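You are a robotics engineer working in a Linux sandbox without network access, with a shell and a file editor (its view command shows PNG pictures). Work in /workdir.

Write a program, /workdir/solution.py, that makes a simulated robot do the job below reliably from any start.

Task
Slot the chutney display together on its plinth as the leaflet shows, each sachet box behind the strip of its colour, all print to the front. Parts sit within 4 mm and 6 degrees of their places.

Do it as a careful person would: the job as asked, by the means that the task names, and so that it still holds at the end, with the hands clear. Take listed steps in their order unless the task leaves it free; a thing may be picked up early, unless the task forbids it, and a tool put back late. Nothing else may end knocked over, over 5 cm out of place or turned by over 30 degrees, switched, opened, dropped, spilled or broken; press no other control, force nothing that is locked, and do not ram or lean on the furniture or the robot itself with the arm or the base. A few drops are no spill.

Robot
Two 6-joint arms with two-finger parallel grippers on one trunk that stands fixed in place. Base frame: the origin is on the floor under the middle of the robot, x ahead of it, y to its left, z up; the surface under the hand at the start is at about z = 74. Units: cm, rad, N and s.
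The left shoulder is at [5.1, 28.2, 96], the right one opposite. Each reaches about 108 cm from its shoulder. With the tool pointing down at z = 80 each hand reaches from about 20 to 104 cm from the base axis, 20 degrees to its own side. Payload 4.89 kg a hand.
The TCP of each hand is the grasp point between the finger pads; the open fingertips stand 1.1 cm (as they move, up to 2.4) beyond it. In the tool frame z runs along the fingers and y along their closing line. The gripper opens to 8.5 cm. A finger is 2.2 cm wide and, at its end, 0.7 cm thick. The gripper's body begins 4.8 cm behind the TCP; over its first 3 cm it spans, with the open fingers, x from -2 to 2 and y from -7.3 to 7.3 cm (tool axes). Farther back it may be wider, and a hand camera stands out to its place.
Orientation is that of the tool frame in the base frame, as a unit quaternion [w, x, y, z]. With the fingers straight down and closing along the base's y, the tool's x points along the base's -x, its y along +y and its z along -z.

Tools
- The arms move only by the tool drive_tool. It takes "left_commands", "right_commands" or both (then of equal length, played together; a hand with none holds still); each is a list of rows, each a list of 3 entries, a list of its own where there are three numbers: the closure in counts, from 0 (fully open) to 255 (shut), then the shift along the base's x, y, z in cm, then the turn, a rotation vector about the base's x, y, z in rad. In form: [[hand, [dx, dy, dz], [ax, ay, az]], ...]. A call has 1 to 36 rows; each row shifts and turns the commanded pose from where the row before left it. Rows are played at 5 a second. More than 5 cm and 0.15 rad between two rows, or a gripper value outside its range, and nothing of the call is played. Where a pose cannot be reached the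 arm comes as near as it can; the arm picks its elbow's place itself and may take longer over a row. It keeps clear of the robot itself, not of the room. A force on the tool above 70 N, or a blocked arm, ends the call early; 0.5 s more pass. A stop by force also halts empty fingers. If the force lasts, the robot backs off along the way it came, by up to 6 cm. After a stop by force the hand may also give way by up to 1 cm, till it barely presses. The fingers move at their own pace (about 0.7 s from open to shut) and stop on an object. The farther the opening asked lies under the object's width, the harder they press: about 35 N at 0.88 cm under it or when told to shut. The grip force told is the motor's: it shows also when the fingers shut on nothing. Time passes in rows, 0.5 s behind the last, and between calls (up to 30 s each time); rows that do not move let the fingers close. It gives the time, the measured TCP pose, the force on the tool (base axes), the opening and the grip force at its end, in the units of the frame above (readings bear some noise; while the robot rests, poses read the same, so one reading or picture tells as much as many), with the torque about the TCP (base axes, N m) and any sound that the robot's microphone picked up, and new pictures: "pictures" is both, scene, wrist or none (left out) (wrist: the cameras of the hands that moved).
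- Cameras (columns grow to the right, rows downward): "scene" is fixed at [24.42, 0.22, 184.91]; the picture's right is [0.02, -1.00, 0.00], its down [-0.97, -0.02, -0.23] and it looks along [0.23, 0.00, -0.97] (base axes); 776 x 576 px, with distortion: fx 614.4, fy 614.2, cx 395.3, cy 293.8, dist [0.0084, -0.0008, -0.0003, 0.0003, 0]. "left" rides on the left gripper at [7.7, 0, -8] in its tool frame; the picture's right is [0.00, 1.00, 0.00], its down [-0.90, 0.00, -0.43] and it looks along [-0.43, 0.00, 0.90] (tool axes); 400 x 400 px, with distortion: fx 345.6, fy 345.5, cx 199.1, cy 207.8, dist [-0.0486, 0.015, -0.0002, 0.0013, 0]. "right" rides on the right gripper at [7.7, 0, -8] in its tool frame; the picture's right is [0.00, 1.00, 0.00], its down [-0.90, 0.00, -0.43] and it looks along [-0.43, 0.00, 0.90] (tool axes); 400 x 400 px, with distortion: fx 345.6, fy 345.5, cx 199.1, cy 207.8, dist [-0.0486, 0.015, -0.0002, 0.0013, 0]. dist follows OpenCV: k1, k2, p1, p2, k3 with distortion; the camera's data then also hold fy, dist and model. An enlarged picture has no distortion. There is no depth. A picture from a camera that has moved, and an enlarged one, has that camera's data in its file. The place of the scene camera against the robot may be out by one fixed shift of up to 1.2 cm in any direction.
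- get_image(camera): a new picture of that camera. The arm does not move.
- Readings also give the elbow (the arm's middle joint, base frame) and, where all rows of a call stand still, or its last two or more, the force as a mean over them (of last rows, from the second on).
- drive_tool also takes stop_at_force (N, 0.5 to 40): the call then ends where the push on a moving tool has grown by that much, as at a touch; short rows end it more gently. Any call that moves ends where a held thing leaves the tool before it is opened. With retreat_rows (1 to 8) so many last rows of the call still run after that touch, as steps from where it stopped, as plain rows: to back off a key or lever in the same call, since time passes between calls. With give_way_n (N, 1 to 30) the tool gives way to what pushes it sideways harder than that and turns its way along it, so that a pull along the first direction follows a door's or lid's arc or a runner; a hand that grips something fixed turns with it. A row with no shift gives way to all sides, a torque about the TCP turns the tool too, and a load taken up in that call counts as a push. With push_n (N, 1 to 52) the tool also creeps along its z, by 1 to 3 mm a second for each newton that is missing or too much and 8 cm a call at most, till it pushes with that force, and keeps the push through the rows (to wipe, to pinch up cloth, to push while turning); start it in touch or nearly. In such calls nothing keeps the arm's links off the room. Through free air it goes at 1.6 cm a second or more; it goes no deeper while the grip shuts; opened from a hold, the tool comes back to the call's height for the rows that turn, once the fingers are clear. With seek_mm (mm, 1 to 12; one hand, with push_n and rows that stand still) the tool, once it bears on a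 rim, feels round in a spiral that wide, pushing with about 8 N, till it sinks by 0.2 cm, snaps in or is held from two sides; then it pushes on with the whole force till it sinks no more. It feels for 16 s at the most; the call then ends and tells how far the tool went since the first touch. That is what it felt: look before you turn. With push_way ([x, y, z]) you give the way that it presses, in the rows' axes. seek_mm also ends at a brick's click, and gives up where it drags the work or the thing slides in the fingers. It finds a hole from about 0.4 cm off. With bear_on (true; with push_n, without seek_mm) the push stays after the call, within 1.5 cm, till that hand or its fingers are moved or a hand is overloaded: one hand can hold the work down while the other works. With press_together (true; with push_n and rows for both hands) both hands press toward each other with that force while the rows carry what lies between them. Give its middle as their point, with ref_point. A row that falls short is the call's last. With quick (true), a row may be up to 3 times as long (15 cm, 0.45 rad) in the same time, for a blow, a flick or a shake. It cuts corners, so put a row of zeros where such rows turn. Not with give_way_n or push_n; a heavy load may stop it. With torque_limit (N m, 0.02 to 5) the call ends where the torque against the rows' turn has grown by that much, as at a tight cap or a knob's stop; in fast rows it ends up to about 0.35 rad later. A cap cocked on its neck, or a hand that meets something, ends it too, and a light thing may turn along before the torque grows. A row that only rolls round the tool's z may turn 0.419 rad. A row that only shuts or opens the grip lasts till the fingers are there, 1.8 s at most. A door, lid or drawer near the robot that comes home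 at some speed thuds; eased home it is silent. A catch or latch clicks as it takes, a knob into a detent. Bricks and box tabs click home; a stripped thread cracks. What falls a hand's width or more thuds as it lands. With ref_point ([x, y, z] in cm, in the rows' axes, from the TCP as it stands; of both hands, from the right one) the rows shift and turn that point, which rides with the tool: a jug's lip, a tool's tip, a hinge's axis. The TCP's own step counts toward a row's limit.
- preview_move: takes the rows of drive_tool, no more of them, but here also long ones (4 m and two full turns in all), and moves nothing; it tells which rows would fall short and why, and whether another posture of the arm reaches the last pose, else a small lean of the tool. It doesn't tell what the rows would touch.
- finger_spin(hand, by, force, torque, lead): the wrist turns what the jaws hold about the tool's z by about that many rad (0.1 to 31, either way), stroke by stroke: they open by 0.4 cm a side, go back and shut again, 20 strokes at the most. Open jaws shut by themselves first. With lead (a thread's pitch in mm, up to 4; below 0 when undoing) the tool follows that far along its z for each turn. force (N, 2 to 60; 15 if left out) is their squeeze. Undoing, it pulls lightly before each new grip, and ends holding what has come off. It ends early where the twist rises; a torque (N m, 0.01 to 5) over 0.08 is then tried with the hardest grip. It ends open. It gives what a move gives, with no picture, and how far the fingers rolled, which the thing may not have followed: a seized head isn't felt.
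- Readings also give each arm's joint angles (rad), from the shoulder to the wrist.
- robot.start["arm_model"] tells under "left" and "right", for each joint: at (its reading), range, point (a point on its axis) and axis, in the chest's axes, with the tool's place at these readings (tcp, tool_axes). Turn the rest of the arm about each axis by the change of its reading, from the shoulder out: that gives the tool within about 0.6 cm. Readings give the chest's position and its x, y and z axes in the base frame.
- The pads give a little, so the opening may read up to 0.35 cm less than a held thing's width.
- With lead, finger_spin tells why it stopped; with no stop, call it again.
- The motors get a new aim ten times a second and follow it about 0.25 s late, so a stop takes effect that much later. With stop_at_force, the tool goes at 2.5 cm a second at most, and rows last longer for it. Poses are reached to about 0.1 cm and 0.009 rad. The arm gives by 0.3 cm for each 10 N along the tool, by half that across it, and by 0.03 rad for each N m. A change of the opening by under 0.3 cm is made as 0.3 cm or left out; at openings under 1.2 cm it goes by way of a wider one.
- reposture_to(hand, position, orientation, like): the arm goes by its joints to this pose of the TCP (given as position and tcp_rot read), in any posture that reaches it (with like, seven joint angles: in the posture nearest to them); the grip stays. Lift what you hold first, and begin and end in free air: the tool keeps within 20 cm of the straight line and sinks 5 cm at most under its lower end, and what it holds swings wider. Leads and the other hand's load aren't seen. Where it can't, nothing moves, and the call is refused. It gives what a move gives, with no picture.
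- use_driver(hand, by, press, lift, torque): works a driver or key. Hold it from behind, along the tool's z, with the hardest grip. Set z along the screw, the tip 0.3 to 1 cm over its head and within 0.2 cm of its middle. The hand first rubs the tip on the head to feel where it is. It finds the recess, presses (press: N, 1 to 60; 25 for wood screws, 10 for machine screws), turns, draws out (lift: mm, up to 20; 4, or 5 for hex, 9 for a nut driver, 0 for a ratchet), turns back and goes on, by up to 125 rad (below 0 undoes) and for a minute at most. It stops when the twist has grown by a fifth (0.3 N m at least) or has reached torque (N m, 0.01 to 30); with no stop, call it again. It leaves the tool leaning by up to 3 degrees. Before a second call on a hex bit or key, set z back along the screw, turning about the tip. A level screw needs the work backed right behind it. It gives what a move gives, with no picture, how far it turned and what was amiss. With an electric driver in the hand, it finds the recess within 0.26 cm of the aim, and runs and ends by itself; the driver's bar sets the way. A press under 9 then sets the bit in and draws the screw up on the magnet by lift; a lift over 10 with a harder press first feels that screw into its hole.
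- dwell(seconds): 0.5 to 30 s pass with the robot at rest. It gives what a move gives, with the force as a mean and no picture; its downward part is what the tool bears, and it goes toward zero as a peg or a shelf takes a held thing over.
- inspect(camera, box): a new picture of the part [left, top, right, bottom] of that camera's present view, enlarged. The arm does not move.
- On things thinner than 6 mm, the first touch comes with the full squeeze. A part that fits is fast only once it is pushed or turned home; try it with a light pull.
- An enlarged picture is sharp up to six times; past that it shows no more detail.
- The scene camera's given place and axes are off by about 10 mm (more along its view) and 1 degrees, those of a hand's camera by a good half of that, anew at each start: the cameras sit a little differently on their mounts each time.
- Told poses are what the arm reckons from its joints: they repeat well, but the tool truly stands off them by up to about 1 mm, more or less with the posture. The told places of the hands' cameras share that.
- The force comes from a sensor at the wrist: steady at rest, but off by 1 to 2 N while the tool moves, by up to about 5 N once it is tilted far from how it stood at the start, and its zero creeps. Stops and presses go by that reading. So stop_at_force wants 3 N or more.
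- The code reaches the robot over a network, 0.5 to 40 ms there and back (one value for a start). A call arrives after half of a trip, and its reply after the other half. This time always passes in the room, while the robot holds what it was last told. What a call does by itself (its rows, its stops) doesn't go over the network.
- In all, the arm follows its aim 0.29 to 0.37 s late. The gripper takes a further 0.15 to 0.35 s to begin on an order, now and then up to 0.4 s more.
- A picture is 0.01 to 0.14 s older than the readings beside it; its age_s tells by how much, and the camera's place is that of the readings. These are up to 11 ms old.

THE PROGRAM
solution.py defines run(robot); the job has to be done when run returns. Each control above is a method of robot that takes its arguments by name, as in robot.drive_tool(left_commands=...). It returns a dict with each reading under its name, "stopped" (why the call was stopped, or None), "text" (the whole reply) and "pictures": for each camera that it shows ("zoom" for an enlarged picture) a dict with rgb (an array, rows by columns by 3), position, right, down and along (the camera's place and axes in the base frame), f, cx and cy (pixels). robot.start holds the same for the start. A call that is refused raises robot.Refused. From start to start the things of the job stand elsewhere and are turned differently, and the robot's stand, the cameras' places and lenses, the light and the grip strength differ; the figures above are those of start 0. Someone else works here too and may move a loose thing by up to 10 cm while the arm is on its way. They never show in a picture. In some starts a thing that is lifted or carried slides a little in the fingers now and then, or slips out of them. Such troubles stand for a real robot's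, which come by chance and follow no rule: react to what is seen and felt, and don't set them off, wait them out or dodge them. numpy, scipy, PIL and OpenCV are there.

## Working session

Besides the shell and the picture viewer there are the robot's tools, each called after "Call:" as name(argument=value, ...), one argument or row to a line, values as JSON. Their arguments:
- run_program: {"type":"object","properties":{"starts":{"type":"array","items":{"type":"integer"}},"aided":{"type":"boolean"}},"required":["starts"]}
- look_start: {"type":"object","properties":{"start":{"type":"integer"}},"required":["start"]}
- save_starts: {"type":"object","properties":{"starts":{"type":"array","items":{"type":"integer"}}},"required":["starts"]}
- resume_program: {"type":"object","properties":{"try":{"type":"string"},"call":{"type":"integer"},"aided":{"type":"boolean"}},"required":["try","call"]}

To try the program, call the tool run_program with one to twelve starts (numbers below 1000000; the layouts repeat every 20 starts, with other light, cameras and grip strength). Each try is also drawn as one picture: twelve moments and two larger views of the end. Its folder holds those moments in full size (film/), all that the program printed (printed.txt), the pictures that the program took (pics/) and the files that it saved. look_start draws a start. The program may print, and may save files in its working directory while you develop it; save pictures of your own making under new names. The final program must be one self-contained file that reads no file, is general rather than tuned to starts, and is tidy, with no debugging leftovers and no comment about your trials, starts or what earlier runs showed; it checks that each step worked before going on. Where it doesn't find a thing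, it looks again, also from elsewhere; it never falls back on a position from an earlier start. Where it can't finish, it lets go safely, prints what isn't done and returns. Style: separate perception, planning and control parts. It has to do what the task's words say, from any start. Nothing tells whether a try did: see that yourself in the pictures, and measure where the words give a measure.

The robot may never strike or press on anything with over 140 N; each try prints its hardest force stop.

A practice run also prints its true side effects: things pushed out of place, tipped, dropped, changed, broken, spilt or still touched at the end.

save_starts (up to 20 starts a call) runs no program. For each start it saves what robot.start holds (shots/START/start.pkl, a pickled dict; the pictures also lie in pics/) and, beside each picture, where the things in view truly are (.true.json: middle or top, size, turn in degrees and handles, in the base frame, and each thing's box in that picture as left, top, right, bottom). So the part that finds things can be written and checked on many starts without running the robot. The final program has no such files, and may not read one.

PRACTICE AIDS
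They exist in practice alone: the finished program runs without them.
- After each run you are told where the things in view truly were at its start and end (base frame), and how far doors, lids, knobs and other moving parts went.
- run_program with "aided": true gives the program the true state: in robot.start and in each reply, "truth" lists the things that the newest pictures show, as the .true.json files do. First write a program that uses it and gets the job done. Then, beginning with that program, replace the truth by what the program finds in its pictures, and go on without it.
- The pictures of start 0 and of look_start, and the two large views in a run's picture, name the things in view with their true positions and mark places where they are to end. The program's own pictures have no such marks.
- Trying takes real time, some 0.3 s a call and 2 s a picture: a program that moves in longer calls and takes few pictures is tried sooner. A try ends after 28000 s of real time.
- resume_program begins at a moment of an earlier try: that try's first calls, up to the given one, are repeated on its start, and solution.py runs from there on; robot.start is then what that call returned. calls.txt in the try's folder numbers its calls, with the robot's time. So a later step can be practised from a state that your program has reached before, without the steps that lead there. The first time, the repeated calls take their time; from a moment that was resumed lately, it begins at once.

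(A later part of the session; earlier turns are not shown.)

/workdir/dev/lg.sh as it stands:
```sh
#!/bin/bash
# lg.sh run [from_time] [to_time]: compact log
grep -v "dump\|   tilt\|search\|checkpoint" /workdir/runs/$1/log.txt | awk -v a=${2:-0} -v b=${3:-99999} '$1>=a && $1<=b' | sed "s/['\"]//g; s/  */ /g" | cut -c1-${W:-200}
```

```bash
cd /workdir && sed -n 421,830p src/60_job.py
```

```text
        stray.body, stray.views = shove.moved, []
        if shove.on_top:
            arm.move([raised(shove.start, -1)], CREEP, guard=3)
            arm.rub(shove.shift, DRAG_FORCE)
        else:
            arm.move([shove.start], CREEP, guard=3)
            arm.move([shifted(arm.aim, shove.shift)], APPROACH, guard=8)
            log("pushed", arm.pose[:3, 3] - shove.start[:3, 3], arm.force)  #DEV
            arm.move([shifted(arm.aim, -unit(shove.shift))], APPROACH, guard=8)
        arm.move([raised(arm.aim, 6)], APPROACH, guard=12)

    def rescue(self, part, stray):
        """Takes up a stray part. Returns the arm that then holds it from above."""
        for _ in range(SHOVES):
            for arm in (self.left, self.right):
                self.park(arm)
            plan = self.rescue_plan(stray, stray.body)
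            if plan:
                break
            self.shove(stray)
            self.seek(stray)
            if not stray.views:
                raise Setback("it was not found again")
        else:
            raise Setback("it could not be slid to where it can be gripped")
        (arm, grasp), body = plan, stray.body
        self.tried.append((grasp, body.pose))
        arm.set_opening(grasp.opening)
        self.descend(arm, body.pose @ grasp.ready)
        for view in stray.views:
            view.chain[0].loosen(OTHER_VIEW_PLAY)
        near = self.look(arm)
        matches = fit(stray.views + [near], [body], self.site(body).obstacles, (6, 4, 3, 2))
        dump("rescue", [near], matches); log("   support %.2f/%d" % support(matches, body, view=near), truth_error(self, body))  #DEV
        if coverage(near, body, self.scene, body.shape.coat) < 0.5:
            raise Setback("it was no longer where it had been seen")
        self.close_in(arm, body, grasp)
        unloaded = arm.force
        arm.grip(part, grasp, stray.home)
        self.strays.remove(stray)
        self.lift(arm, unloaded)
        return arm if fit_to_set(grasp, self.place_of(part)) else self.hand_over(arm)

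    def meeting(self, giver, taker):
        """The grasp by which the one hand takes the other's load, and the load's pose for that."""
        load = giver.load
        kind, tool = load.part.kind, inverse(load.in_hand)
        plans = plan_handovers(kind, load.grasp, tool, self.place_of(load.part), giver.side)
        for (grasp, T), spot in itertools.product(plans[:8], HANDOVER_SPOTS):
            goal = shifted(T, (*spot, self.floor + 1 - min(apply(T, kind.shape.corners)[:, 2].min(), -6)))
            if (giver.can_reach(up_and_over(giver.aim, goal @ tool))
                    and taker.can_reach([backed(goal @ grasp.ready, 6), goal @ grasp.grip])):
                return grasp, goal
        raise Setback("it could not be passed to the other hand")

    def hand_over(self, giver):
        """Passes the load to the other hand, which takes it by its top. Returns that arm."""
        load, taker = giver.load, self.other(giver)
        self.park(taker)
        grasp, goal = self.meeting(giver, taker)
        log("handover", grasp.tips, goal[:3, 3], np.degrees(tool_angles(goal @ grasp.grip)), np.degrees(tool_angles(goal @ inverse(load.in_hand))))  #DEV
        self.carry(giver, goal)
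        taker.set_opening(grasp.opening)
        taker.go([backed(goal @ grasp.ready, distance) for distance in (12, 6)])
        giver.check_load()
        own, other = self.look(giver), self.look(taker)
        follow_slide([other, own], load.body, self.scene)
        seen = Body(load.body.shape, load.body.colour, Joint(load.body.pose, HANDOVER_PLAY))
        matches = fit([other], [seen], self.scene, (10, 7, 5, 3, 2))
        dump("handover", [own, other], matches + [Matches(own, load.body, [], 2)]); log("   slide", pose6(load.body.chain[1].T), "seen", pose6(inverse(load.body.pose) @ seen.pose), "%.2f/%d" % support(matches, seen), truth_error(self, seen))  #DEV
        way = [seen.pose @ grasp.ready, seen.pose @ grasp.grip]
        if support(matches, seen)[0] > 0.5 and taker.move(way, APPROACH, guard=6):
            taker.grip(load.part, grasp, load.home)
            if taker.holding:
                giver.release(farther=12)
                self.park(giver)
                taker.check_load()
                return taker
            taker.release()
        taker.go([backed(taker.aim, 10)])
        self.park(taker)
        raise Setback("the other hand did not get hold of it")

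    # ---- Carrying and putting back ----

    def carry(self, arm, goal):
        """Brings the arm's load to this pose, no higher than it takes to clear everything on the way."""
        load = arm.load
        tool, shape = goal @ inverse(load.in_hand), load.body.shape
        ground = np.vstack([self.plinth.corners, load.body.corners, apply(goal, shape.corners)])
        points = np.vstack([apply(load.in_hand, shape.points), hand_points(load.grasp.width)])
        far = np.linalg.norm((tool - arm.aim)[:2, 3]) > 2 or np.linalg.norm(difference(arm.aim, tool)[3:]) > 0.15
        path = up_and_over(arm.aim, tool)[:2]
        if far:
            path = Relief(self.table, ground, self.scene, self.all_located).route(arm.aim, tool, points)
        log("carry", load.part.name, np.round([apply(T, points)[:, 2].min() - self.table for T in path]).astype(int))  #DEV
        mishap(self, arm, "carry", path)  #DEV
        arrived = arm.move(path, CARRY)
        arm.check_load()
        if not arrived:
            raise OutOfReach("it could not be carried there")
        arm.move([tool], APPROACH, guard=6)
        arm.check_load()

    def let_go(self, arm):
        """Opens the hand. Till its load has been seen again, it counts as a stray, which is returned."""
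        load = arm.load
        body = Body(load.part.kind.shape, load.part.colour, Joint(arm.pose @ load.in_hand))
        self.strays.append(Stray(load.part, body, load.home))
        arm.release()
        return self.strays[-1]

    def check_hold(self, arm):
        """Has the other arm look whether the load has slid in the fingers by more than its camera may be out."""
        watcher, body = self.other(arm), arm.load.body
        joint, before, expected = body.chain[1], body.chain[1].T, body.pose
        watcher.set_opening(FULLY_OPEN)
        with contextlib.suppress(OutOfReach):
            self.travel(watcher, watching_poses(watcher.side, arm.load.part, expected, -np.pi / 2, self.floor))
            views = [self.look(watcher), self.look(arm)]
            follow_slide(views, body, self.scene)
            dump("hold", views, [Matches(v, body, self.scene, 2) for v in views]); log("   hold", pose6(joint.T), truth_error(self, body))  #DEV
        if same_spot(body.shape, expected, body.pose, 0.4):
            joint.T = before

    def put_down(self, arm, spots):
        """Sets the load into its holder at the first of these poses near by that takes it."""
        load, kind = arm.load, arm.load.part.kind
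        for spot, aside in itertools.product(spots, (0, 0.15, -0.15)):
            hover, *way = (spot @ pose((0, aside, 0)) @ stage for stage in way_home(kind))
            tool = hover @ inverse(load.in_hand)
            arm.move(route(arm.aim, tool, tool[2, 3] + MOST_SLIDE), APPROACH, guard=20)
            arm.check_load()
            tool = inverse(hover) @ arm.carrying(load.in_hand, hover)
            arm.move([T @ tool for T in way], CREEP, guard=kind.push)
            arm.check_load()
            log("put down", aside, pose6(inverse(spot) @ load.body.pose), arm.force)  #DEV
            if not same_spot(kind.shape, spot, load.body.pose, 0.7):
                self.check_hold(arm)
            if same_spot(kind.shape, spot, load.body.pose, 0.7):
                arm.release()
                self.loose.append(stored(load.part, spot))
                return
        self.let_go(arm)

    def put_back(self, arm):
        """Takes the load back to its holder or, if it is held any way, to where it lay."""
        load = arm.load
        arm.check_load()
        if fit_to_set(load.grasp, load.home):
            self.carry(arm, raised(load.home, load.part.kind.sunk + 3))
            self.put_down(arm, [load.home])
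        else:
            self.carry(arm, raised(load.origin, 2))

    def make_way(self, arm, strip):
        """Moves the header one slot away from a strip in the stand if it leaves the hand no room there."""
        header = next(part for part in PARTS if part.kind is HEADERS)
        for body in [body for body in filter(header.looks_like, self.scene) if crowds(body, strip)]:
            if body in self.loose:
                self.pick(arm, header, body)
                mishap(self, arm, "carry", [raised(arm.aim, 2)] * 2)  #DEV
            else:
                arm = self.rescue(header, next(stray for stray in self.strays if stray.body is body))
                self.carry(arm, raised(arm.load.home, 5))
            home = arm.load.home
            away = home[:3, 1] * np.sign(home[:3, 1] @ (home[:3, 3] - strip.centre))
            self.put_down(arm, [shifted(home, STAND_PITCH * away), home])
            if not self.loose_like(header):
                raise Setback("the header did not go into another slot of the stand")

    # ---- Setting down ----

    def posts(self, arm, part):
        return watching_poses(arm.side, part, self.place_of(part), yaw_of(self.plinth.pose), self.floor)

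    def watch(self, arm, part, skip=0):
        """Sends the free arm to where it sees the part's place, leaving out the first few such posts."""
        arm.set_opening(FULLY_OPEN)
        self.travel(arm, self.posts(arm, part)[skip:])

    def measure(self, arm, part, body):
        """Fits the display and a body by its place to both cameras' views. Returns whether the body is borne out.

        Where it is not, the other arm looks again from elsewhere.
        """
        watcher, plinth, joint = self.other(arm), self.plinth.chain[0], body.chain[1]
        expected = plinth.T, joint.T
        display_seen = False
        for skip in range(3):
            if skip:
                self.watch(watcher, part, skip)
            views = [self.look(watcher, np.vstack([body.corners, self.plinth.corners])), self.look(arm)]
            for view, play in zip(views, (OTHER_VIEW_PLAY, OWN_VIEW_PLAY)):
                view.chain[0].loosen(play)
            plinth.loosen(PLINTH_PLAY)
            keep("measure", views, body, self.display, self.scene, _TRUTH)  #DEV
            matches = fit_with_display(views, body, self.display, self.scene)
            dump("measure", views, matches); log("   support", ["%.2f/%d" % support(matches, b, view=v) for b in (body, self.plinth) for v in views], "slip", pose6(inverse(joint.prior) @ joint.T), "plinth", pose6(inverse(plinth.prior) @ plinth.T), "view", pose6(inverse(views[0].chain[0].prior) @ views[0].chain[0].T)[:22])  #DEV
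            log("   display %.2f" % support(matches, *self.display, view=views[0])[0], "cover %.2f" % coverage(views[0], body, self.scene), truth_error(self, body), "print", body.shape.print_area and print_share(views[0], body, self.scene))  #DEV
            if support(matches, *self.display, view=views[0])[0] > 0.55:
                display_seen = True
                if confirmed(views[:1], matches, body, self.scene):
                    return True
            plinth.T, joint.T = expected
            log("NOTE not borne out")  #DEV
        if not display_seen:
            raise PlinthMoved("the plinth was no longer where it had been")
        return False

    def measure_load(self, arm):
        arm.check_load()
        if not self.measure(arm, arm.load.part, arm.load.body):
            raise Setback("it could not be made out in the hand")

    def line_up(self, arm, nudge):
        """Corrects the load's pose till it hovers over its place. Returns the tool's poses for the way in."""
        part, body = arm.load.part, arm.load.body
        for _ in range(5):
            self.measure_load(arm)
            way = [self.place_of(part) @ pose((*nudge, 0)) @ stage for stage in way_in(part.kind)]
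            hover = way[0]
            miss = difference(hover, body.pose)
            log("line up", part.name, pose6(inverse(hover) @ body.pose), "ribs", self.rib_offsets(part)[:, 0] if part.kind not in (RIBS, FLAGS) else "")  #DEV
            tool = hover @ inverse(arm.load.in_hand)
            arm.move(up_and_over(arm.aim, tool), APPROACH, guard=6)
            if np.linalg.norm(miss[:3]) < 0.5 and np.linalg.norm(miss[3:]) < 0.025:
                tool = arm.carrying(arm.load.in_hand, hover)
                return [stage @ inverse(hover) @ tool for stage in way]
        raise Setback("it could not be lined up with its place")

    def seat(self, arm):
        """Lowers the load into its place, trying again where it catches."""
        part, body = arm.load.part, arm.load.body
        kind = part.kind
        for nudge in NUDGES:
            hover, near, *way = self.line_up(arm, nudge)
            level = way[-1][2, 3] + 0.4
            if arm.move([hover, near], APPROACH, guard=6):
                arm.move(way, CREEP, guard=kind.push)
                log("lowered", part.name, "%.2f" % (arm.pose[2, 3] - level + 0.3), arm.readings[f"{arm.name}_contact_force"], arm.readings[f"{arm.name}_wrist_torque"])  #DEV
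                if kind in (HEADERS, FLAGS) and arm.pose[2, 3] > level and arm.holding:
                    arm.feel_in(kind.push)
            arm.check_load()
            if arm.pose[2, 3] < level and self.measure(arm, part, body):
                log("seated?", pose6(inverse(self.place_of(part)) @ body.pose))  #DEV
                if sits(body, self.place_of(part)):
                    return
            log("NOTE again")  #DEV
            arm.move([raised(arm.aim, hover[2, 3] - arm.aim[2, 3])], APPROACH, guard=25)
        raise Setback("it would not go into its place")

    def standing(self, part):
        """A body for the part as it stands on its own, about at its place."""
        play = SEATED_PLAY[FLAGS] if part.kind is FLAGS else UNSEATED_PLAY
        return Body(part.kind.shape, part.colour, self.plinth.chain[0], Joint(part.place, play))

    def settle_flag(self, arm):
        """Opens the fingers round the seated flag. Where it tips within the play of its hole, it is stood up again."""
        part, grasp, home = arm.load.part, arm.load.grasp, arm.load.home
        for chances, nudge in zip(reversed(range(FLAG_ATTEMPTS)), itertools.cycle(NUDGES)):
            goal = self.place_of(part) @ pose((*nudge, 0)) @ FLAG_REST
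            erect = shifted(goal, (arm.load.body.pose - goal)[:3, 3])
            arm.move([T @ inverse(arm.load.in_hand) for T in (erect, raised(erect, 0.2), raised(goal, 0.3))],
                     CREEP, guard=12)
            arm.move([arm.carrying(arm.load.in_hand, goal)], CREEP, guard=12)
            log("stood up", pose6(inverse(self.place_of(arm.load.part)) @ arm.pose @ arm.load.in_hand), arm.force, arm.readings[f"{arm.name}_wrist_torque"])  #DEV
            arm.set_opening(FLAGS.width + FLAGS.slack)
            arm.wait(4)
            flag = self.standing(part)
            seen = self.measure(arm, part, flag)
            log("free", seen, pose6(inverse(self.place_of(part)) @ flag.pose))  #DEV
            if not (chances and seen) or np.linalg.norm(flag.centre - apply(self.place_of(part), FLAG.centre)) < 0.3:
                return
            arm.move([flag.pose @ grasp.grip], CREEP, guard=4)
            arm.grip(part, grasp, home)
            self.measure_load(arm)

    def accept(self, arm, stray):
        """Adds a part to the display if it sits in its place on its own. Returns whether it does."""
        part, body = stray.part, self.standing(stray.part)
        seen = self.measure(arm, part, body)
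        log("PLACED", part.name, seen, pose6(inverse(self.place_of(part)) @ body.pose))  #DEV
        if not seen or not sits(body, self.place_of(part)):
            return False
        body.chain[1].spread = np.array(SEATED_PLAY[part.kind])
        self.placed[part], self.homes[part] = body, stray.home
        self.strays.remove(stray)
        return True

    def review(self):
        """Looks the display over from both sides. Parts that have left their places count as strays."""
        corners = np.vstack([body.corners for body in self.display])
        views = []
        for arm in (self.left, self.right):
            self.watch(arm, PARTS[-3])
            views.append(self.look(arm, corners))
            views[-1].chain[0].loosen(OTHER_VIEW_PLAY)
        self.plinth.chain[0].loosen(PLINTH_PLAY)
        matches = fit(views, self.display, self.scene, (7, 5, 3, 2))
        dump("review", views, matches)  #DEV
        for part, body in list(self.placed.items()):
            log("   review", part.name, "%.2f/%d" % support(matches, body), pose6(inverse(self.place_of(part)) @ body.pose), sits(body, self.place_of(part)))  #DEV
            in_place = support(matches, body)[0] > 0.5 and sits(body, self.place_of(part))
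            if part.kind not in (RIBS, TREADS) and not in_place:
                del self.placed[part]
                self.strays.append(Stray(part, Body(body.shape, body.colour, Joint(body.pose)), self.homes[part]))

    # ---- The whole ----

    def take(self, part, swap_arms):
        """Takes a part of this sort, a stray one before any other. Returns the arm that holds it."""
        for stray in self.strays:
            if stray.views and part.looks_like(stray.body):
                return self.rescue(part, stray)
        body = self.choose(part)
        arm, watcher = self.arms_for(body.centre)[::-1 if swap_arms else 1]
        if part.kind is STRIPS:
            self.make_way(arm, body)
        if np.linalg.norm(self.posts(watcher, part)[0][:2, 3] - body.centre[:2]) > 36:
            self.watch(watcher, part)
        self.pick(arm, part, body)
        return arm

    def install(self, part, swap_arms):
        checkpoint(self, part.name)  #DEV
        for stray in list(self.strays):
            if not stray.views or part.looks_like(stray.body):
                self.seek(stray)
        if part in self.placed:
            return
        arm = self.take(part, swap_arms)
        self.carry(arm, self.place_of(part) @ way_in(part.kind)[0])
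        self.watch(self.other(arm), part)
        self.seat(arm)
        if part.kind is FLAGS:
            self.settle_flag(arm)
        if not self.accept(arm, self.let_go(arm)):
            raise Setback("it did not sit in its place after letting go")

    def get_clear(self, arm):
        """Raises an empty hand out of the work. Where the robot itself is in the way, it edges away from that."""
        for _ in range(ATTEMPTS):
            if arm.move([raised(arm.aim, max(self.floor + 3 - arm.aim[2, 3], 0))], CARRY, guard=10):
                return
            arm.move([shifted(arm.aim, (1.5, 1.5 * arm.side, 0.5))], APPROACH, guard=6)

    def recover(self):
        """Leaves both hands empty and clear of the work. What cannot be put back is lowered till it touches."""
        for arm in (self.left, self.right):
            if not arm.load and arm.aim[2, 3] < self.floor - 2:
                arm.move([backed(arm.aim, 6)], APPROACH, guard=8)
            if arm.load:
                with contextlib.suppress(Setback):
                    self.put_back(arm)
            if arm.load and arm.holding:
                arm.move([raised(arm.aim, self.table - arm.load.body.corners[:, 2].min())], APPROACH, guard=4)
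            if arm.load:
                self.let_go(arm)
            self.get_clear(arm)

    def persist(self, part):
        """Installs the part, starting afresh after each setback."""
        self.setbacks, self.tried, swap_arms = 0, [], False
        while part not in self.placed:
            try:
                self.install(part, swap_arms)
            except Setback as setback:
                log("SETBACK", part.name, setback)  #DEV
                trouble(self, part, setback)  #DEV
                self.setbacks += 1
                self.recover()
                if self.setbacks == ATTEMPTS:
                    raise Setback(f"the {part.name} failed, as {setback}")
                if isinstance(setback, PlinthMoved):
                    self.follow_plinth()
                swap_arms ^= isinstance(setback, OutOfReach)

    def take_stock(self):
        """Finds the plinth and the parts, and notes how far they spread."""
        self.set_up()
        self.survey()
        self.stand = full_stand(self.loose, self.table)
        log("stand", self.stand and self.stand.centre)  #DEV
        x, y, _ = np.vstack([body.corners for body in self.scene]).T
        self.sides = y.min() - 3, y.max() + 3
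        self.front, self.back = x.min() + 3, max(self.back, x.max() + BEHIND_KIT)

    def build(self):
        """Installs all parts, and again those that a last look finds out of place."""
        for part in PARTS:
            self.persist(part)
        self.review()
        for part in PARTS:
            self.persist(part)


def run(robot):
    job = Job(robot)
    try:
        job.take_stock()
        job.build()
        print("The display is built.")
    except Setback as setback:
        print(f"Stopped: {setback}.")
        print("Not in place:", ", ".join(part.name for part in PARTS if part not in job.placed))
    for arm in (job.left, job.right):
        with contextlib.suppress(Setback):
            job.park(arm)
```

```bash
cd /workdir && W=170 dev/lg.sh 056_start11 900 1500 | grep -v "preview\|silhou\|support\|display" | head -90; ls runs/056_start11 | grep -v "^d[0-9]\|^c0" | head -30; cat dev/tf.py
```

```text
 913 guess 0.86/483 cover 0.94 print 1.0 turned 3.1 [ 68.82 -16.5 75.69] False
 913 guess 0.85/472 cover 0.93 print 1.0 turned 3.1 [ 68.86 -16.49 75.67] True
 913 guess 0.86/483 cover 0.41 print -1.0 turned 3.1 [ 68.82 -16.5 75.69] False
 913 guess 0.85/472 cover 0.41 print -1.0 turned 3.1 [ 68.86 -16.49 75.67] True
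 913 guess 0.87/495 cover 0.94 print 1.0 turned 0.0 [ 68.82 -16.5 75.69] False
 913 guess 0.85/478 cover 0.93 print 1.0 turned 0.0 [ 68.86 -16.5 75.67] True
 913 guess 0.87/495 cover 0.43 print -1.0 turned 3.1 [ 68.82 -16.5 75.69] False
 913 guess 0.85/478 cover 0.42 print -1.0 turned 3.1 [ 68.86 -16.5 75.67] True
 913 LOCATED orange box orange [ 68.86 -16.5 75.67] yaw -91.5 tilt 89.7 ERR rel [0.06 0.1 0.17] yaw -0.1 tilt 94 plinth [-0.05 0.06 -0.1 ]
 936 grasp orange [ 68.81 -16.51 75.6 ] yaw -91.5 tilt 89.7 opening 7.0 width 5.6 [ 5. -0.25 2.8 ] False 1 [88.53 -0.04 0.29]
 943 gripped 5.24 11.1 [-0.9 -0.3 1.6]
 945 lifted True [ 0. 0.5 -2. ] 5.2
 946 handover [-2.2 0. 3.9] [ 47.4 -2.58 101. ] [ -0. -45. -0.] [ 0. 45. -0.]
 946 carry orange box [22 22 22 22 21 21 21 21 21 21 21 21 21 21 21 21 21 26]
 959 hypotheses [0.35 0.79 0.78 0.79 0.78 0.78]
 959 slide [-0.34 -0.01 0.13 | 0.22 6.80 0.24] seen [ 0.11 0.00 -0.21 | 0.16 0.48 0.00] 0.97/56 ERR rel [ 0.04 -0.01 -0.12] yaw 0.3 tilt 135 plinth [-0.05 0.06 -0.1 ]
 966 gripped 2.84 10.0 [0.8 1.2 2.2]
 976 carry orange box [25 18 17 17 17 17 17 16 16 16 17 17 17 17 17 17 17]
 989 line up orange box [-0.13 0.02 -0.19 | 0.45 -0.15 -0.03] ribs [ 0.04 -0.02 -0.04]
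 996 lowered orange box -0.05 [-0.2, 0.1, 0.2] [0.01, -0.05, 0.02]
 996 seated? [ 0.04 -0.08 -0.01 | -0.39 0.01 -0.00]
 1001 PLACED orange box True [-0.03 -0.03 -0.06 | 1.38 0.07 -0.00]
 1009 inspect green [46.66 11.62 76.6 ] yaw 126.2 tilt 0.0 True 1 1
 1009 print (0.2365079365079365, np.False_)
 1016 grasp green [46.74 11.52 76.54] yaw -53.8 tilt 0.0 opening 3.9 width 2.8 [0. 0. 3.9] True 1 [-53.8 0.03 -0.02]
 1021 gripped 2.68 6.1 [-0.3 -0.7 0.9]
 1024 lifted True [-0.2 0.5 -3.4] 2.68
 1024 carry green box [16 16 16 17 17 17 17 21 21 21]
 1034 line up green box [ 0.05 0.08 0.10 | 0.38 0.39 -0.09] ribs [-0.02 -0.03 -0.02]
 1041 lowered green box 0.04 [-0.1, 0.3, 1.7] [-0.04, -0.2, 0.04]
 1041 seated? [ 0.10 -0.07 0.05 | 0.08 0.20 -0.50]
 1046 PLACED green box True [ 0.08 -0.04 0.00 | 0.11 0.15 -0.68]
 1054 inspect purple [ 76.6 -15.29 76.78] yaw 92.8 tilt 0.2 True 1 1
 1054 print (0.12777777777777777, np.False_)
 1061 grasp purple [ 76.49 -15.25 76.75] yaw -87.1 tilt 0.2 opening 3.9 width 2.8 [0. 0. 3.9] True 1 [92.86 0. 0.19]
 1067 gripped 2.64 5.2 [-0.4 0.3 1.7]
 1069 lifted True [ 0.4 0.1 -1.3] 2.64
 1069 carry purple box [12 19 23 23 23 23 23 23 23 23 23 23 23]
 1076 line up purple box [-0.03 0.01 -0.04 | 0.28 -0.55 0.09] ribs [-0.08 -0.1 -0.03]
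 1083 lowered purple box 0.05 [-1.3, 0.6, 4.0] [-0.05, -0.15, -0.02]
 1083 seated? [ 0.04 -0.11 0.04 | -0.64 -0.63 -0.11]
 1088 PLACED purple box True [-0.00 -0.16 0.02 | -0.99 -0.00 0.09]
 1097 inspect red [77.67 40.24 80.91] yaw -83.5 tilt 0.1 True 1 1
 1097 print (0.2626984126984127, np.True_)
 1103 grasp red [77.71 40.17 80.92] yaw -83.6 tilt 0.2 opening 2.7 width 0.5 [0. 0. 9.7] True 1 [-83.56 -0.06 0.23]
 1109 gripped 0.52 24.0 [0.1 0.1 0.2]
 1111 lifted True [-0.8 -0.7 -0.5] 0.52
 1111 carry header [ 9 9 9 9 9 23 23 23 23 25 25 25 25 25 25 25]
 1118 MISHAP (header, carry, 13, 0) [ 75.88 25.36 108.99]
 1118 SETBACK header it slipped out of the fingers
 1118 at [(left, array([ 75.88, 25.36, 108.99]), 1.4), (right, array([ 57.39, -10.25, 114.88]), 8.52)]
 1141 stand [0.3 0.39 0.55 0.39 0.29 0.19 0.1 ]
 1141 guess 0.87/452 cover 0.89 print -1.0 turned 3.1 [76.06 21.08 81.56] False
 1141 guess 0.42/-100 cover 0.86 print -1.0 turned 3.1 [75.94 21.07 82.02] True
 1141 guess 0.87/451 cover 0.89 print 1.0 turned 0.1 [76.06 21.08 81.56] False
 1141 guess 0.42/-100 cover 0.86 print 1.0 turned 0.0 [75.93 21.06 82.03] True
 1141 guess 0.87/454 cover 0.89 print -1.0 turned 3.1 [76.06 21.08 81.56] False
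 1141 guess 0.42/-90 cover 0.87 print -1.0 turned 3.1 [75.93 21.05 82.04] True
 1141 guess 0.87/451 cover 0.89 print 1.0 turned 0.1 [76.06 21.08 81.56] False
 1141 guess 0.42/-99 cover 0.86 print 1.0 turned 0.0 [75.95 21.07 82.01] True
 1141 guess 0.61/153 cover 0.87 print -0.5 turned 3.0 [76.07 21.08 81.55] False
 1141 guess 0.36/-185 cover 0.87 print 0.5 turned 3.1 [75.98 20.95 81.96] True
 1141 guess 0.61/154 cover 0.87 print 0.5 turned 3.1 [76.07 21.08 81.55] False
 1141 guess 0.36/-188 cover 0.86 print -0.5 turned 3.1 [75.99 20.94 81.95] True
 1141 guess 0.62/160 cover 0.87 print -0.5 turned 3.0 [76.07 21.08 81.55] False
 1141 guess 0.35/-202 cover 0.86 print 0.5 turned 3.1 [75.99 20.94 81.95] True
 1141 guess 0.62/160 cover 0.87 print 0.5 turned 3.1 [76.07 21.08 81.55] False
 1141 guess 0.35/-194 cover 0.86 print -0.5 turned 3.1 [75.99 20.94 81.94] True
 1141 LOCATED header red [76.06 21.08 81.56] yaw -86.9 tilt 6.6 ERR rel [-0.01 -0.12 -0.2 ] yaw 0.5 tilt 7 plinth [-0.01 -0.03 0.06]
 1163 grasp red [76.14 21.18 81.48] yaw -86.9 tilt 6.6 opening 2.7 width 0.5 [-2.2 0. 9.7] True 1 [-86.88 6.55 0.92]
 1169 gripped 0.48 23.4 [-0.3 1. -0.1]
 1172 lifted True [-0.1 -0.2 -1.2] 0.48
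 1172 carry header [23 23 23 24 25 25 25 25 25 25]
 1181 line up header [ 0.01 0.10 0.28 | -0.18 0.13 0.14] ribs [-0.27 -0.07 -0.01]
 1190 lowered header 0.03 [0.3, -0.8, 1.0] [0.17, 0.0, 0.01]
 1190 seated? [-0.01 0.05 -0.07 | -0.24 0.27 -0.06]
 1195 PLACED header True [ 0.07 0.04 -0.24 | -0.35 -0.07 0.05]
 1204 inspect yellow [ 74.91 -30.04 85.16] yaw -76.9 tilt 2.9 True 1 1
 1204 print (0.45476190476190476, np.True_)
 1210 grasp yellow [ 74.78 -30.23 85.14] yaw -76.8 tilt 2.7 opening 3.3 width 1.1 [ 0. -0.15 15.8 ] True 1 [103.23 0.42 -2.65]
 1217 gripped 1.12 22.0 [-0.6 -0.2 1.3]
 1219 lifted True [-0.8 0.8 -0.9] 1.08
 1219 carry flag [ 8 8 8 8 8 8 8 8 8 8 8 17 17 17]
 1230 hypotheses [0.84 0.84 0.84 0.46 0.37 0.62]
 1230 NOTE not borne out
 1233 hypotheses [0.79 0.79 0.79 0.79 0.62 0.47]
 1233 line up flag [-0.20 -0.05 0.19 | 0.17 0.10 -0.25] ribs 
 1238 right stopped: stopped in row 6 (right hand): the force on the tool changed by as muc [58.87, -3.85, 94.42] [-0.1, -0.6, 1.6] 1.08
 1238 lowered flag 1.97 [-0.1, -0.6, 1.6] [0.06, -0.02, 0.0]
 1242 right stopped: stopped in row 2 (right hand): it sank and bears again, or is held fro [58.95, -3.77, 92.58] [-0.3, 0.6, 1.1] 1.08
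calls.txt
film
film.png
log.txt
m005.pkl
m008.pkl
m009.pkl
m010.pkl
m011.pkl
m014.pkl
m015.pkl
m016.pkl
m017.pkl
m020.pkl
m022.pkl
m023.pkl
m024.pkl
m027.pkl
m028.pkl
m029.pkl
m032.pkl
m034.pkl
m035.pkl
m036.pkl
m039.pkl
m040.pkl
m041.pkl
m042.pkl
m045.pkl
m046.pkl
import sys; sys.path.insert(0,'/workdir/dev')
src=''.join(open(f).read() for f in sorted(__import__('glob').glob('/workdir/src/[0-9]*.py')))
exec(src); exec(open('/workdir/dev/snap.py').read())
import glob, time
np.set_printoptions(precision=2,suppress=True,linewidth=170)
V='-v' in sys.argv
def log(*a):
    if V: print(*a)
def dump(*a): pass
def pose6(T):
    d = difference(np.eye(4), T); return '[%5.2f %5.2f %5.2f | %5.2f %5.2f %5.2f]' % (*d[:3], *np.degrees(d[3:]))
def overlay(view,bodies,scene):
    im=np.clip(view.image*min(2.0,120/view.image.mean()),0,255).astype(np.uint8)[:,:,::-1].copy()
    for b in bodies:
        m=Matches(view,b,scene+[b],2)
        if m.count:
            for p,o in zip(view.project(apply(b.pose,m.local)),m.found&(abs(m.misfit())<1.2)):
                cv2.circle(im,tuple(np.round(p*4).astype(int).tolist()),4,(255,255,0) if o else (255,0,255),-1,cv2.LINE_AA,2)
    return im
KEY={'left rib': 'rib', 'lowest tread': 'tread', 'orange box': 'mango', 'green box': 'mint','header':'header','flag':'star flag','orange strip':'orange front','purple strip':'purple front','green strip':'green front'}
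```

```bash
cd /workdir && cat dev/snap.py dev/tail.py | head -170; ls runs/056_start11/ | tail -50 | tr '\n' ' '; W=170 dev/lg.sh 056_start11 850 914 | grep -v "preview\|silhou\|support\|display\|guess"
```

```text
# ---- dev only: snapshots ----
import pickle, io, os
def _named():
    g = globals(); d = {k: v for k, v in g.items() if isinstance(v, (Shape, Kind)) or (isinstance(v, type) and k in ('Job', 'Arm', 'Load', 'Body', 'Joint', 'Grasp', 'Stray'))}
    d.update({'part:' + p.name: p for p in PARTS}); return d
_view_init = View.__init__
def _view_init2(self, picture, mount, screens=(), tint=None):
    _view_init(self, picture, mount, screens, tint); self._picture = picture
View.__init__ = _view_init2
def freeze(obj, path):
    names = {id(v): k for k, v in _named().items()}
    class P(pickle.Pickler):
        def persistent_id(self, o):
            if id(o) in names: return ('name', names[id(o)])
            if isinstance(o, Shape): return ('grip', round(2 * o.prisms[0].lower[1], 1))
            if hasattr(o, 'drive_tool') and not isinstance(o, type): return ('robot',)
            if isinstance(o, View):
                p = {k: v for k, v in o._picture.items() if k != 'rgb'}
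                return ('view', p, cv2.imencode('.png', np.ascontiguousarray(o._picture['rgb']))[1].tobytes(), o.chain, o.screens, o.tint)
            if isinstance(o, dict) and 'pictures' in o: return ('readings', {k: v for k, v in o.items() if k not in ('pictures', 'truth')})
    with open(path, 'wb') as f: P(f, 4).dump(obj)
def thaw(path, robot=None):
    names = _named(); shared = {}
    class U(pickle.Unpickler):
        def persistent_load(self, p):
            if p[0] == 'name': return names[p[1]]
            if p[0] == 'grip': return gripper_shape(p[1])
            if p[0] == 'robot': return robot
            if p[0] == 'readings': shared.update(p[1]); shared['pictures'] = {}; return shared
            v = View(dict(p[1], rgb=cv2.imdecode(np.frombuffer(p[2], np.uint8), 1)), p[3][1], p[4], p[5]); v.chain = p[3]; return v
    return U(open(path, 'rb')).load()


# ---- dev only ----
import pickle, time, traceback
np.set_printoptions(precision=2, suppress=True, linewidth=200)
_LOG = []; _N = [0]; _JOB = [None]
def log(*a):
    t = _JOB[0].left.readings.get('time', 0) if _JOB[0] else 0
    with open('log.txt', 'a') as f: print('%5.0f' % t, *a, file=f)
def pose6(T):
    d = difference(np.eye(4), T); return '[%5.2f %5.2f %5.2f | %5.2f %5.2f %5.2f]' % (*d[:3], *np.degrees(d[3:]))
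def show(b):
    return '%s %s yaw %.1f tilt %.1f' % (b.colour, b.centre, np.degrees(yaw_of(b.pose)), np.degrees(np.arccos(min(1, b.pose[2, 2]))))
def dump(name, views, matches):
    ims = []
    for view in views:
        im = np.clip(view.image * min(2.0, 120 / view.image.mean()), 0, 255).astype(np.uint8)[:, :, ::-1]
        s = 1.6; im = cv2.resize(im, None, fx=s, fy=s, interpolation=cv2.INTER_CUBIC)
        for m in matches:
            if m.view is view and m.count:
                for p, o in zip(view.project(apply(m.body.pose, m.local)), m.found & (abs(m.misfit()) < 1.2)):
                    cv2.circle(im, tuple(np.round(((p + 0.5) * s - 0.5) * 4).astype(int).tolist()), 4, (255, 255, 0) if o else (255, 0, 255), -1, cv2.LINE_AA, 2)
        ims.append(im)
    _N[0] += 1; cv2.imwrite('d%03d.jpg' % _N[0], np.hstack(ims)); log('   dump', _N[0], name)
_TRUTH = {}
def truth_note(reply):
    t = reply.get('truth')
    if t:
        L = t.get('things', t) if isinstance(t, dict) else t
        for th in L:
            if isinstance(th, dict) and 'centre' in th: _TRUTH.setdefault(reply.get('time', 0), []).append(th)
        for k in sorted(_TRUTH)[:-2]: del _TRUTH[k]
    return reply
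def truth_error(job, body):
    L = [t for k in _TRUTH for t in _TRUTH[k]]
    if not L: return ''
    out = []
    for b in (body, job.plinth):
        t = min(L, key=lambda t: np.linalg.norm(np.array(t['centre']) - b.centre) + np.abs(np.array(t['size']) - (b.shape.upper - b.shape.lower)).sum())
        out.append((b.centre - t['centre'], (np.degrees(yaw_of(b.pose)) - t['yaw'] + 90) % 180 - 90, t.get('tilt')))
    R = job.plinth.pose[:3, :3].T
    return 'ERR rel %s yaw %.1f tilt %s plinth %s' % (R @ (out[0][0] - out[1][0]), out[0][1] - out[1][1], out[0][2], out[1][0])
class _Counter:
    def __init__(self, robot, n=0): self._r, self.n, self.start, self.Refused = robot, n, robot.start, robot.Refused
    def __getattr__(self, k):
        f = getattr(self._r, k)
        def call(**a):
            self.n += 1; return f(**a)
        return call
def checkpoint(job, tag):
    n = job.left.robot.n; freeze(job, 'c%04d.pkl' % n); log('   checkpoint', n, tag)
def keep(name, *things):
    freeze(things, 'm%03d.pkl' % (_N[0] + 1))
def trouble(job, part, setback):
    if 'slipped' not in str(setback): print('%.0f' % job.left.readings['time'], part.name, setback)
    log('   at', [(a.name, a.pose[:3, 3], a.width) for a in (job.left, job.right)])
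    checkpoint(job, 'setback')
_MISHAPS = []   # (part name, stage, height share, across share)
def mishap(job, arm, stage, path=None):
    for m in _MISHAPS:
        if arm.load and m[0] == arm.load.part.name and m[1] == stage:
            _MISHAPS.remove(m)
            if m[2] == 'slide':
                g = np.array(arm.load.grasp.tips); j = arm.load.body.chain[2]
                j.T = j.T @ pose(g + (m[3][0], 0, m[3][1]), (0, m[3][2], 0)) @ pose(-g); log('SLID', m); return
            if path:
                steps = [T for A, B in zip([arm.aim] + path, path) for T in steps_between(A, B, 3.0, 0.12)]
                goals = steps[:max(1, min(m[2], len(steps)))]
                arm.move(goals, CARRY)
            arm.set_opening(arm.load.grasp.width + 0.9); arm.lost_hold = True; arm.wait(0.5)
            log('MISHAP', m, arm.pose[:3, 3]); arm.check_load()
_init = Job.__init__
def _init2(self, robot):
    _init(self, robot); _JOB[0] = self
Job.__init__ = _init2
_run = run
def run(robot):
    try: experiment(robot) if 'experiment' in globals() else _run(_Counter(robot))
    except SystemExit: pass
    except Exception: print(traceback.format_exc()[-900:])
def resumed(robot, run, n):
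    job = thaw('/workdir/runs/%s/c%04d.pkl' % (run, n), _Counter(robot, n)); _JOB[0] = job
    for k, v in dict(stand=None, strays=[], homes={}, setbacks=0, tried=[]).items(): job.__dict__.setdefault(k, v)
    if 'back' not in job.__dict__: job.sides = (job.extent[0][1] - 3, job.extent[1][1] + 3); job.back = max(job.plinth.centre[0] + 27, job.extent[1][0] + 10)
    job.__dict__.setdefault('front', job.plinth.centre[0] - 16)
    job.left.readings.update({k: v for k, v in robot.start.items() if k != 'text'})
    for arm in (job.left, job.right):
        if np.linalg.norm(difference(arm.aim, arm.pose)) > 0.3: print('DIVERGED', arm.name); arm.aim = arm.pose
    return job
m015.pkl m016.pkl m017.pkl m020.pkl m022.pkl m023.pkl m024.pkl m027.pkl m028.pkl m029.pkl m032.pkl m034.pkl m035.pkl m036.pkl m039.pkl m040.pkl m041.pkl m042.pkl m045.pkl m046.pkl m047.pkl m053.pkl m055.pkl m056.pkl m057.pkl m060.pkl m061.pkl m062.pkl m065.pkl m068.pkl m069.pkl m070.pkl m073.pkl m074.pkl m075.pkl m078.pkl m079.pkl m080.pkl m083.pkl m085.pkl m086.pkl m087.pkl m090.pkl m091.pkl m092.pkl m093.pkl m094.pkl pics printed.txt solution.py  854 gripped 2.64 5.7 [-0.1 0.9 1.4]
 856 lifted True [ 0.7 -0.1 -1.8] 2.64
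 856 carry orange box [22 22 21 21 21 21 21 21 21 19 17 17 17]
 862 MISHAP (orange box, carry, 14, 0) [ 63.43 -2.14 101.33]
 862 SETBACK orange box it slipped out of the fingers
 862 at [(left, array([ 43.67, 24.45, 106.48]), 8.52), (right, array([ 63.43, -2.14, 101.33]), 3.72)]
 890 LOCATED orange box orange [ 68.84 -16.49 75.71] yaw -91.4 tilt 89.7 ERR rel [0.05 0.09 0.21] yaw -0.0 tilt 94 plinth [-0.05 0.06 -0.1 ]
 913 LOCATED orange box orange [ 68.86 -16.5 75.67] yaw -91.5 tilt 89.7 ERR rel [0.06 0.1 0.17] yaw -0.1 tilt 94 plinth [-0.05 0.06 -0.1 ]
```

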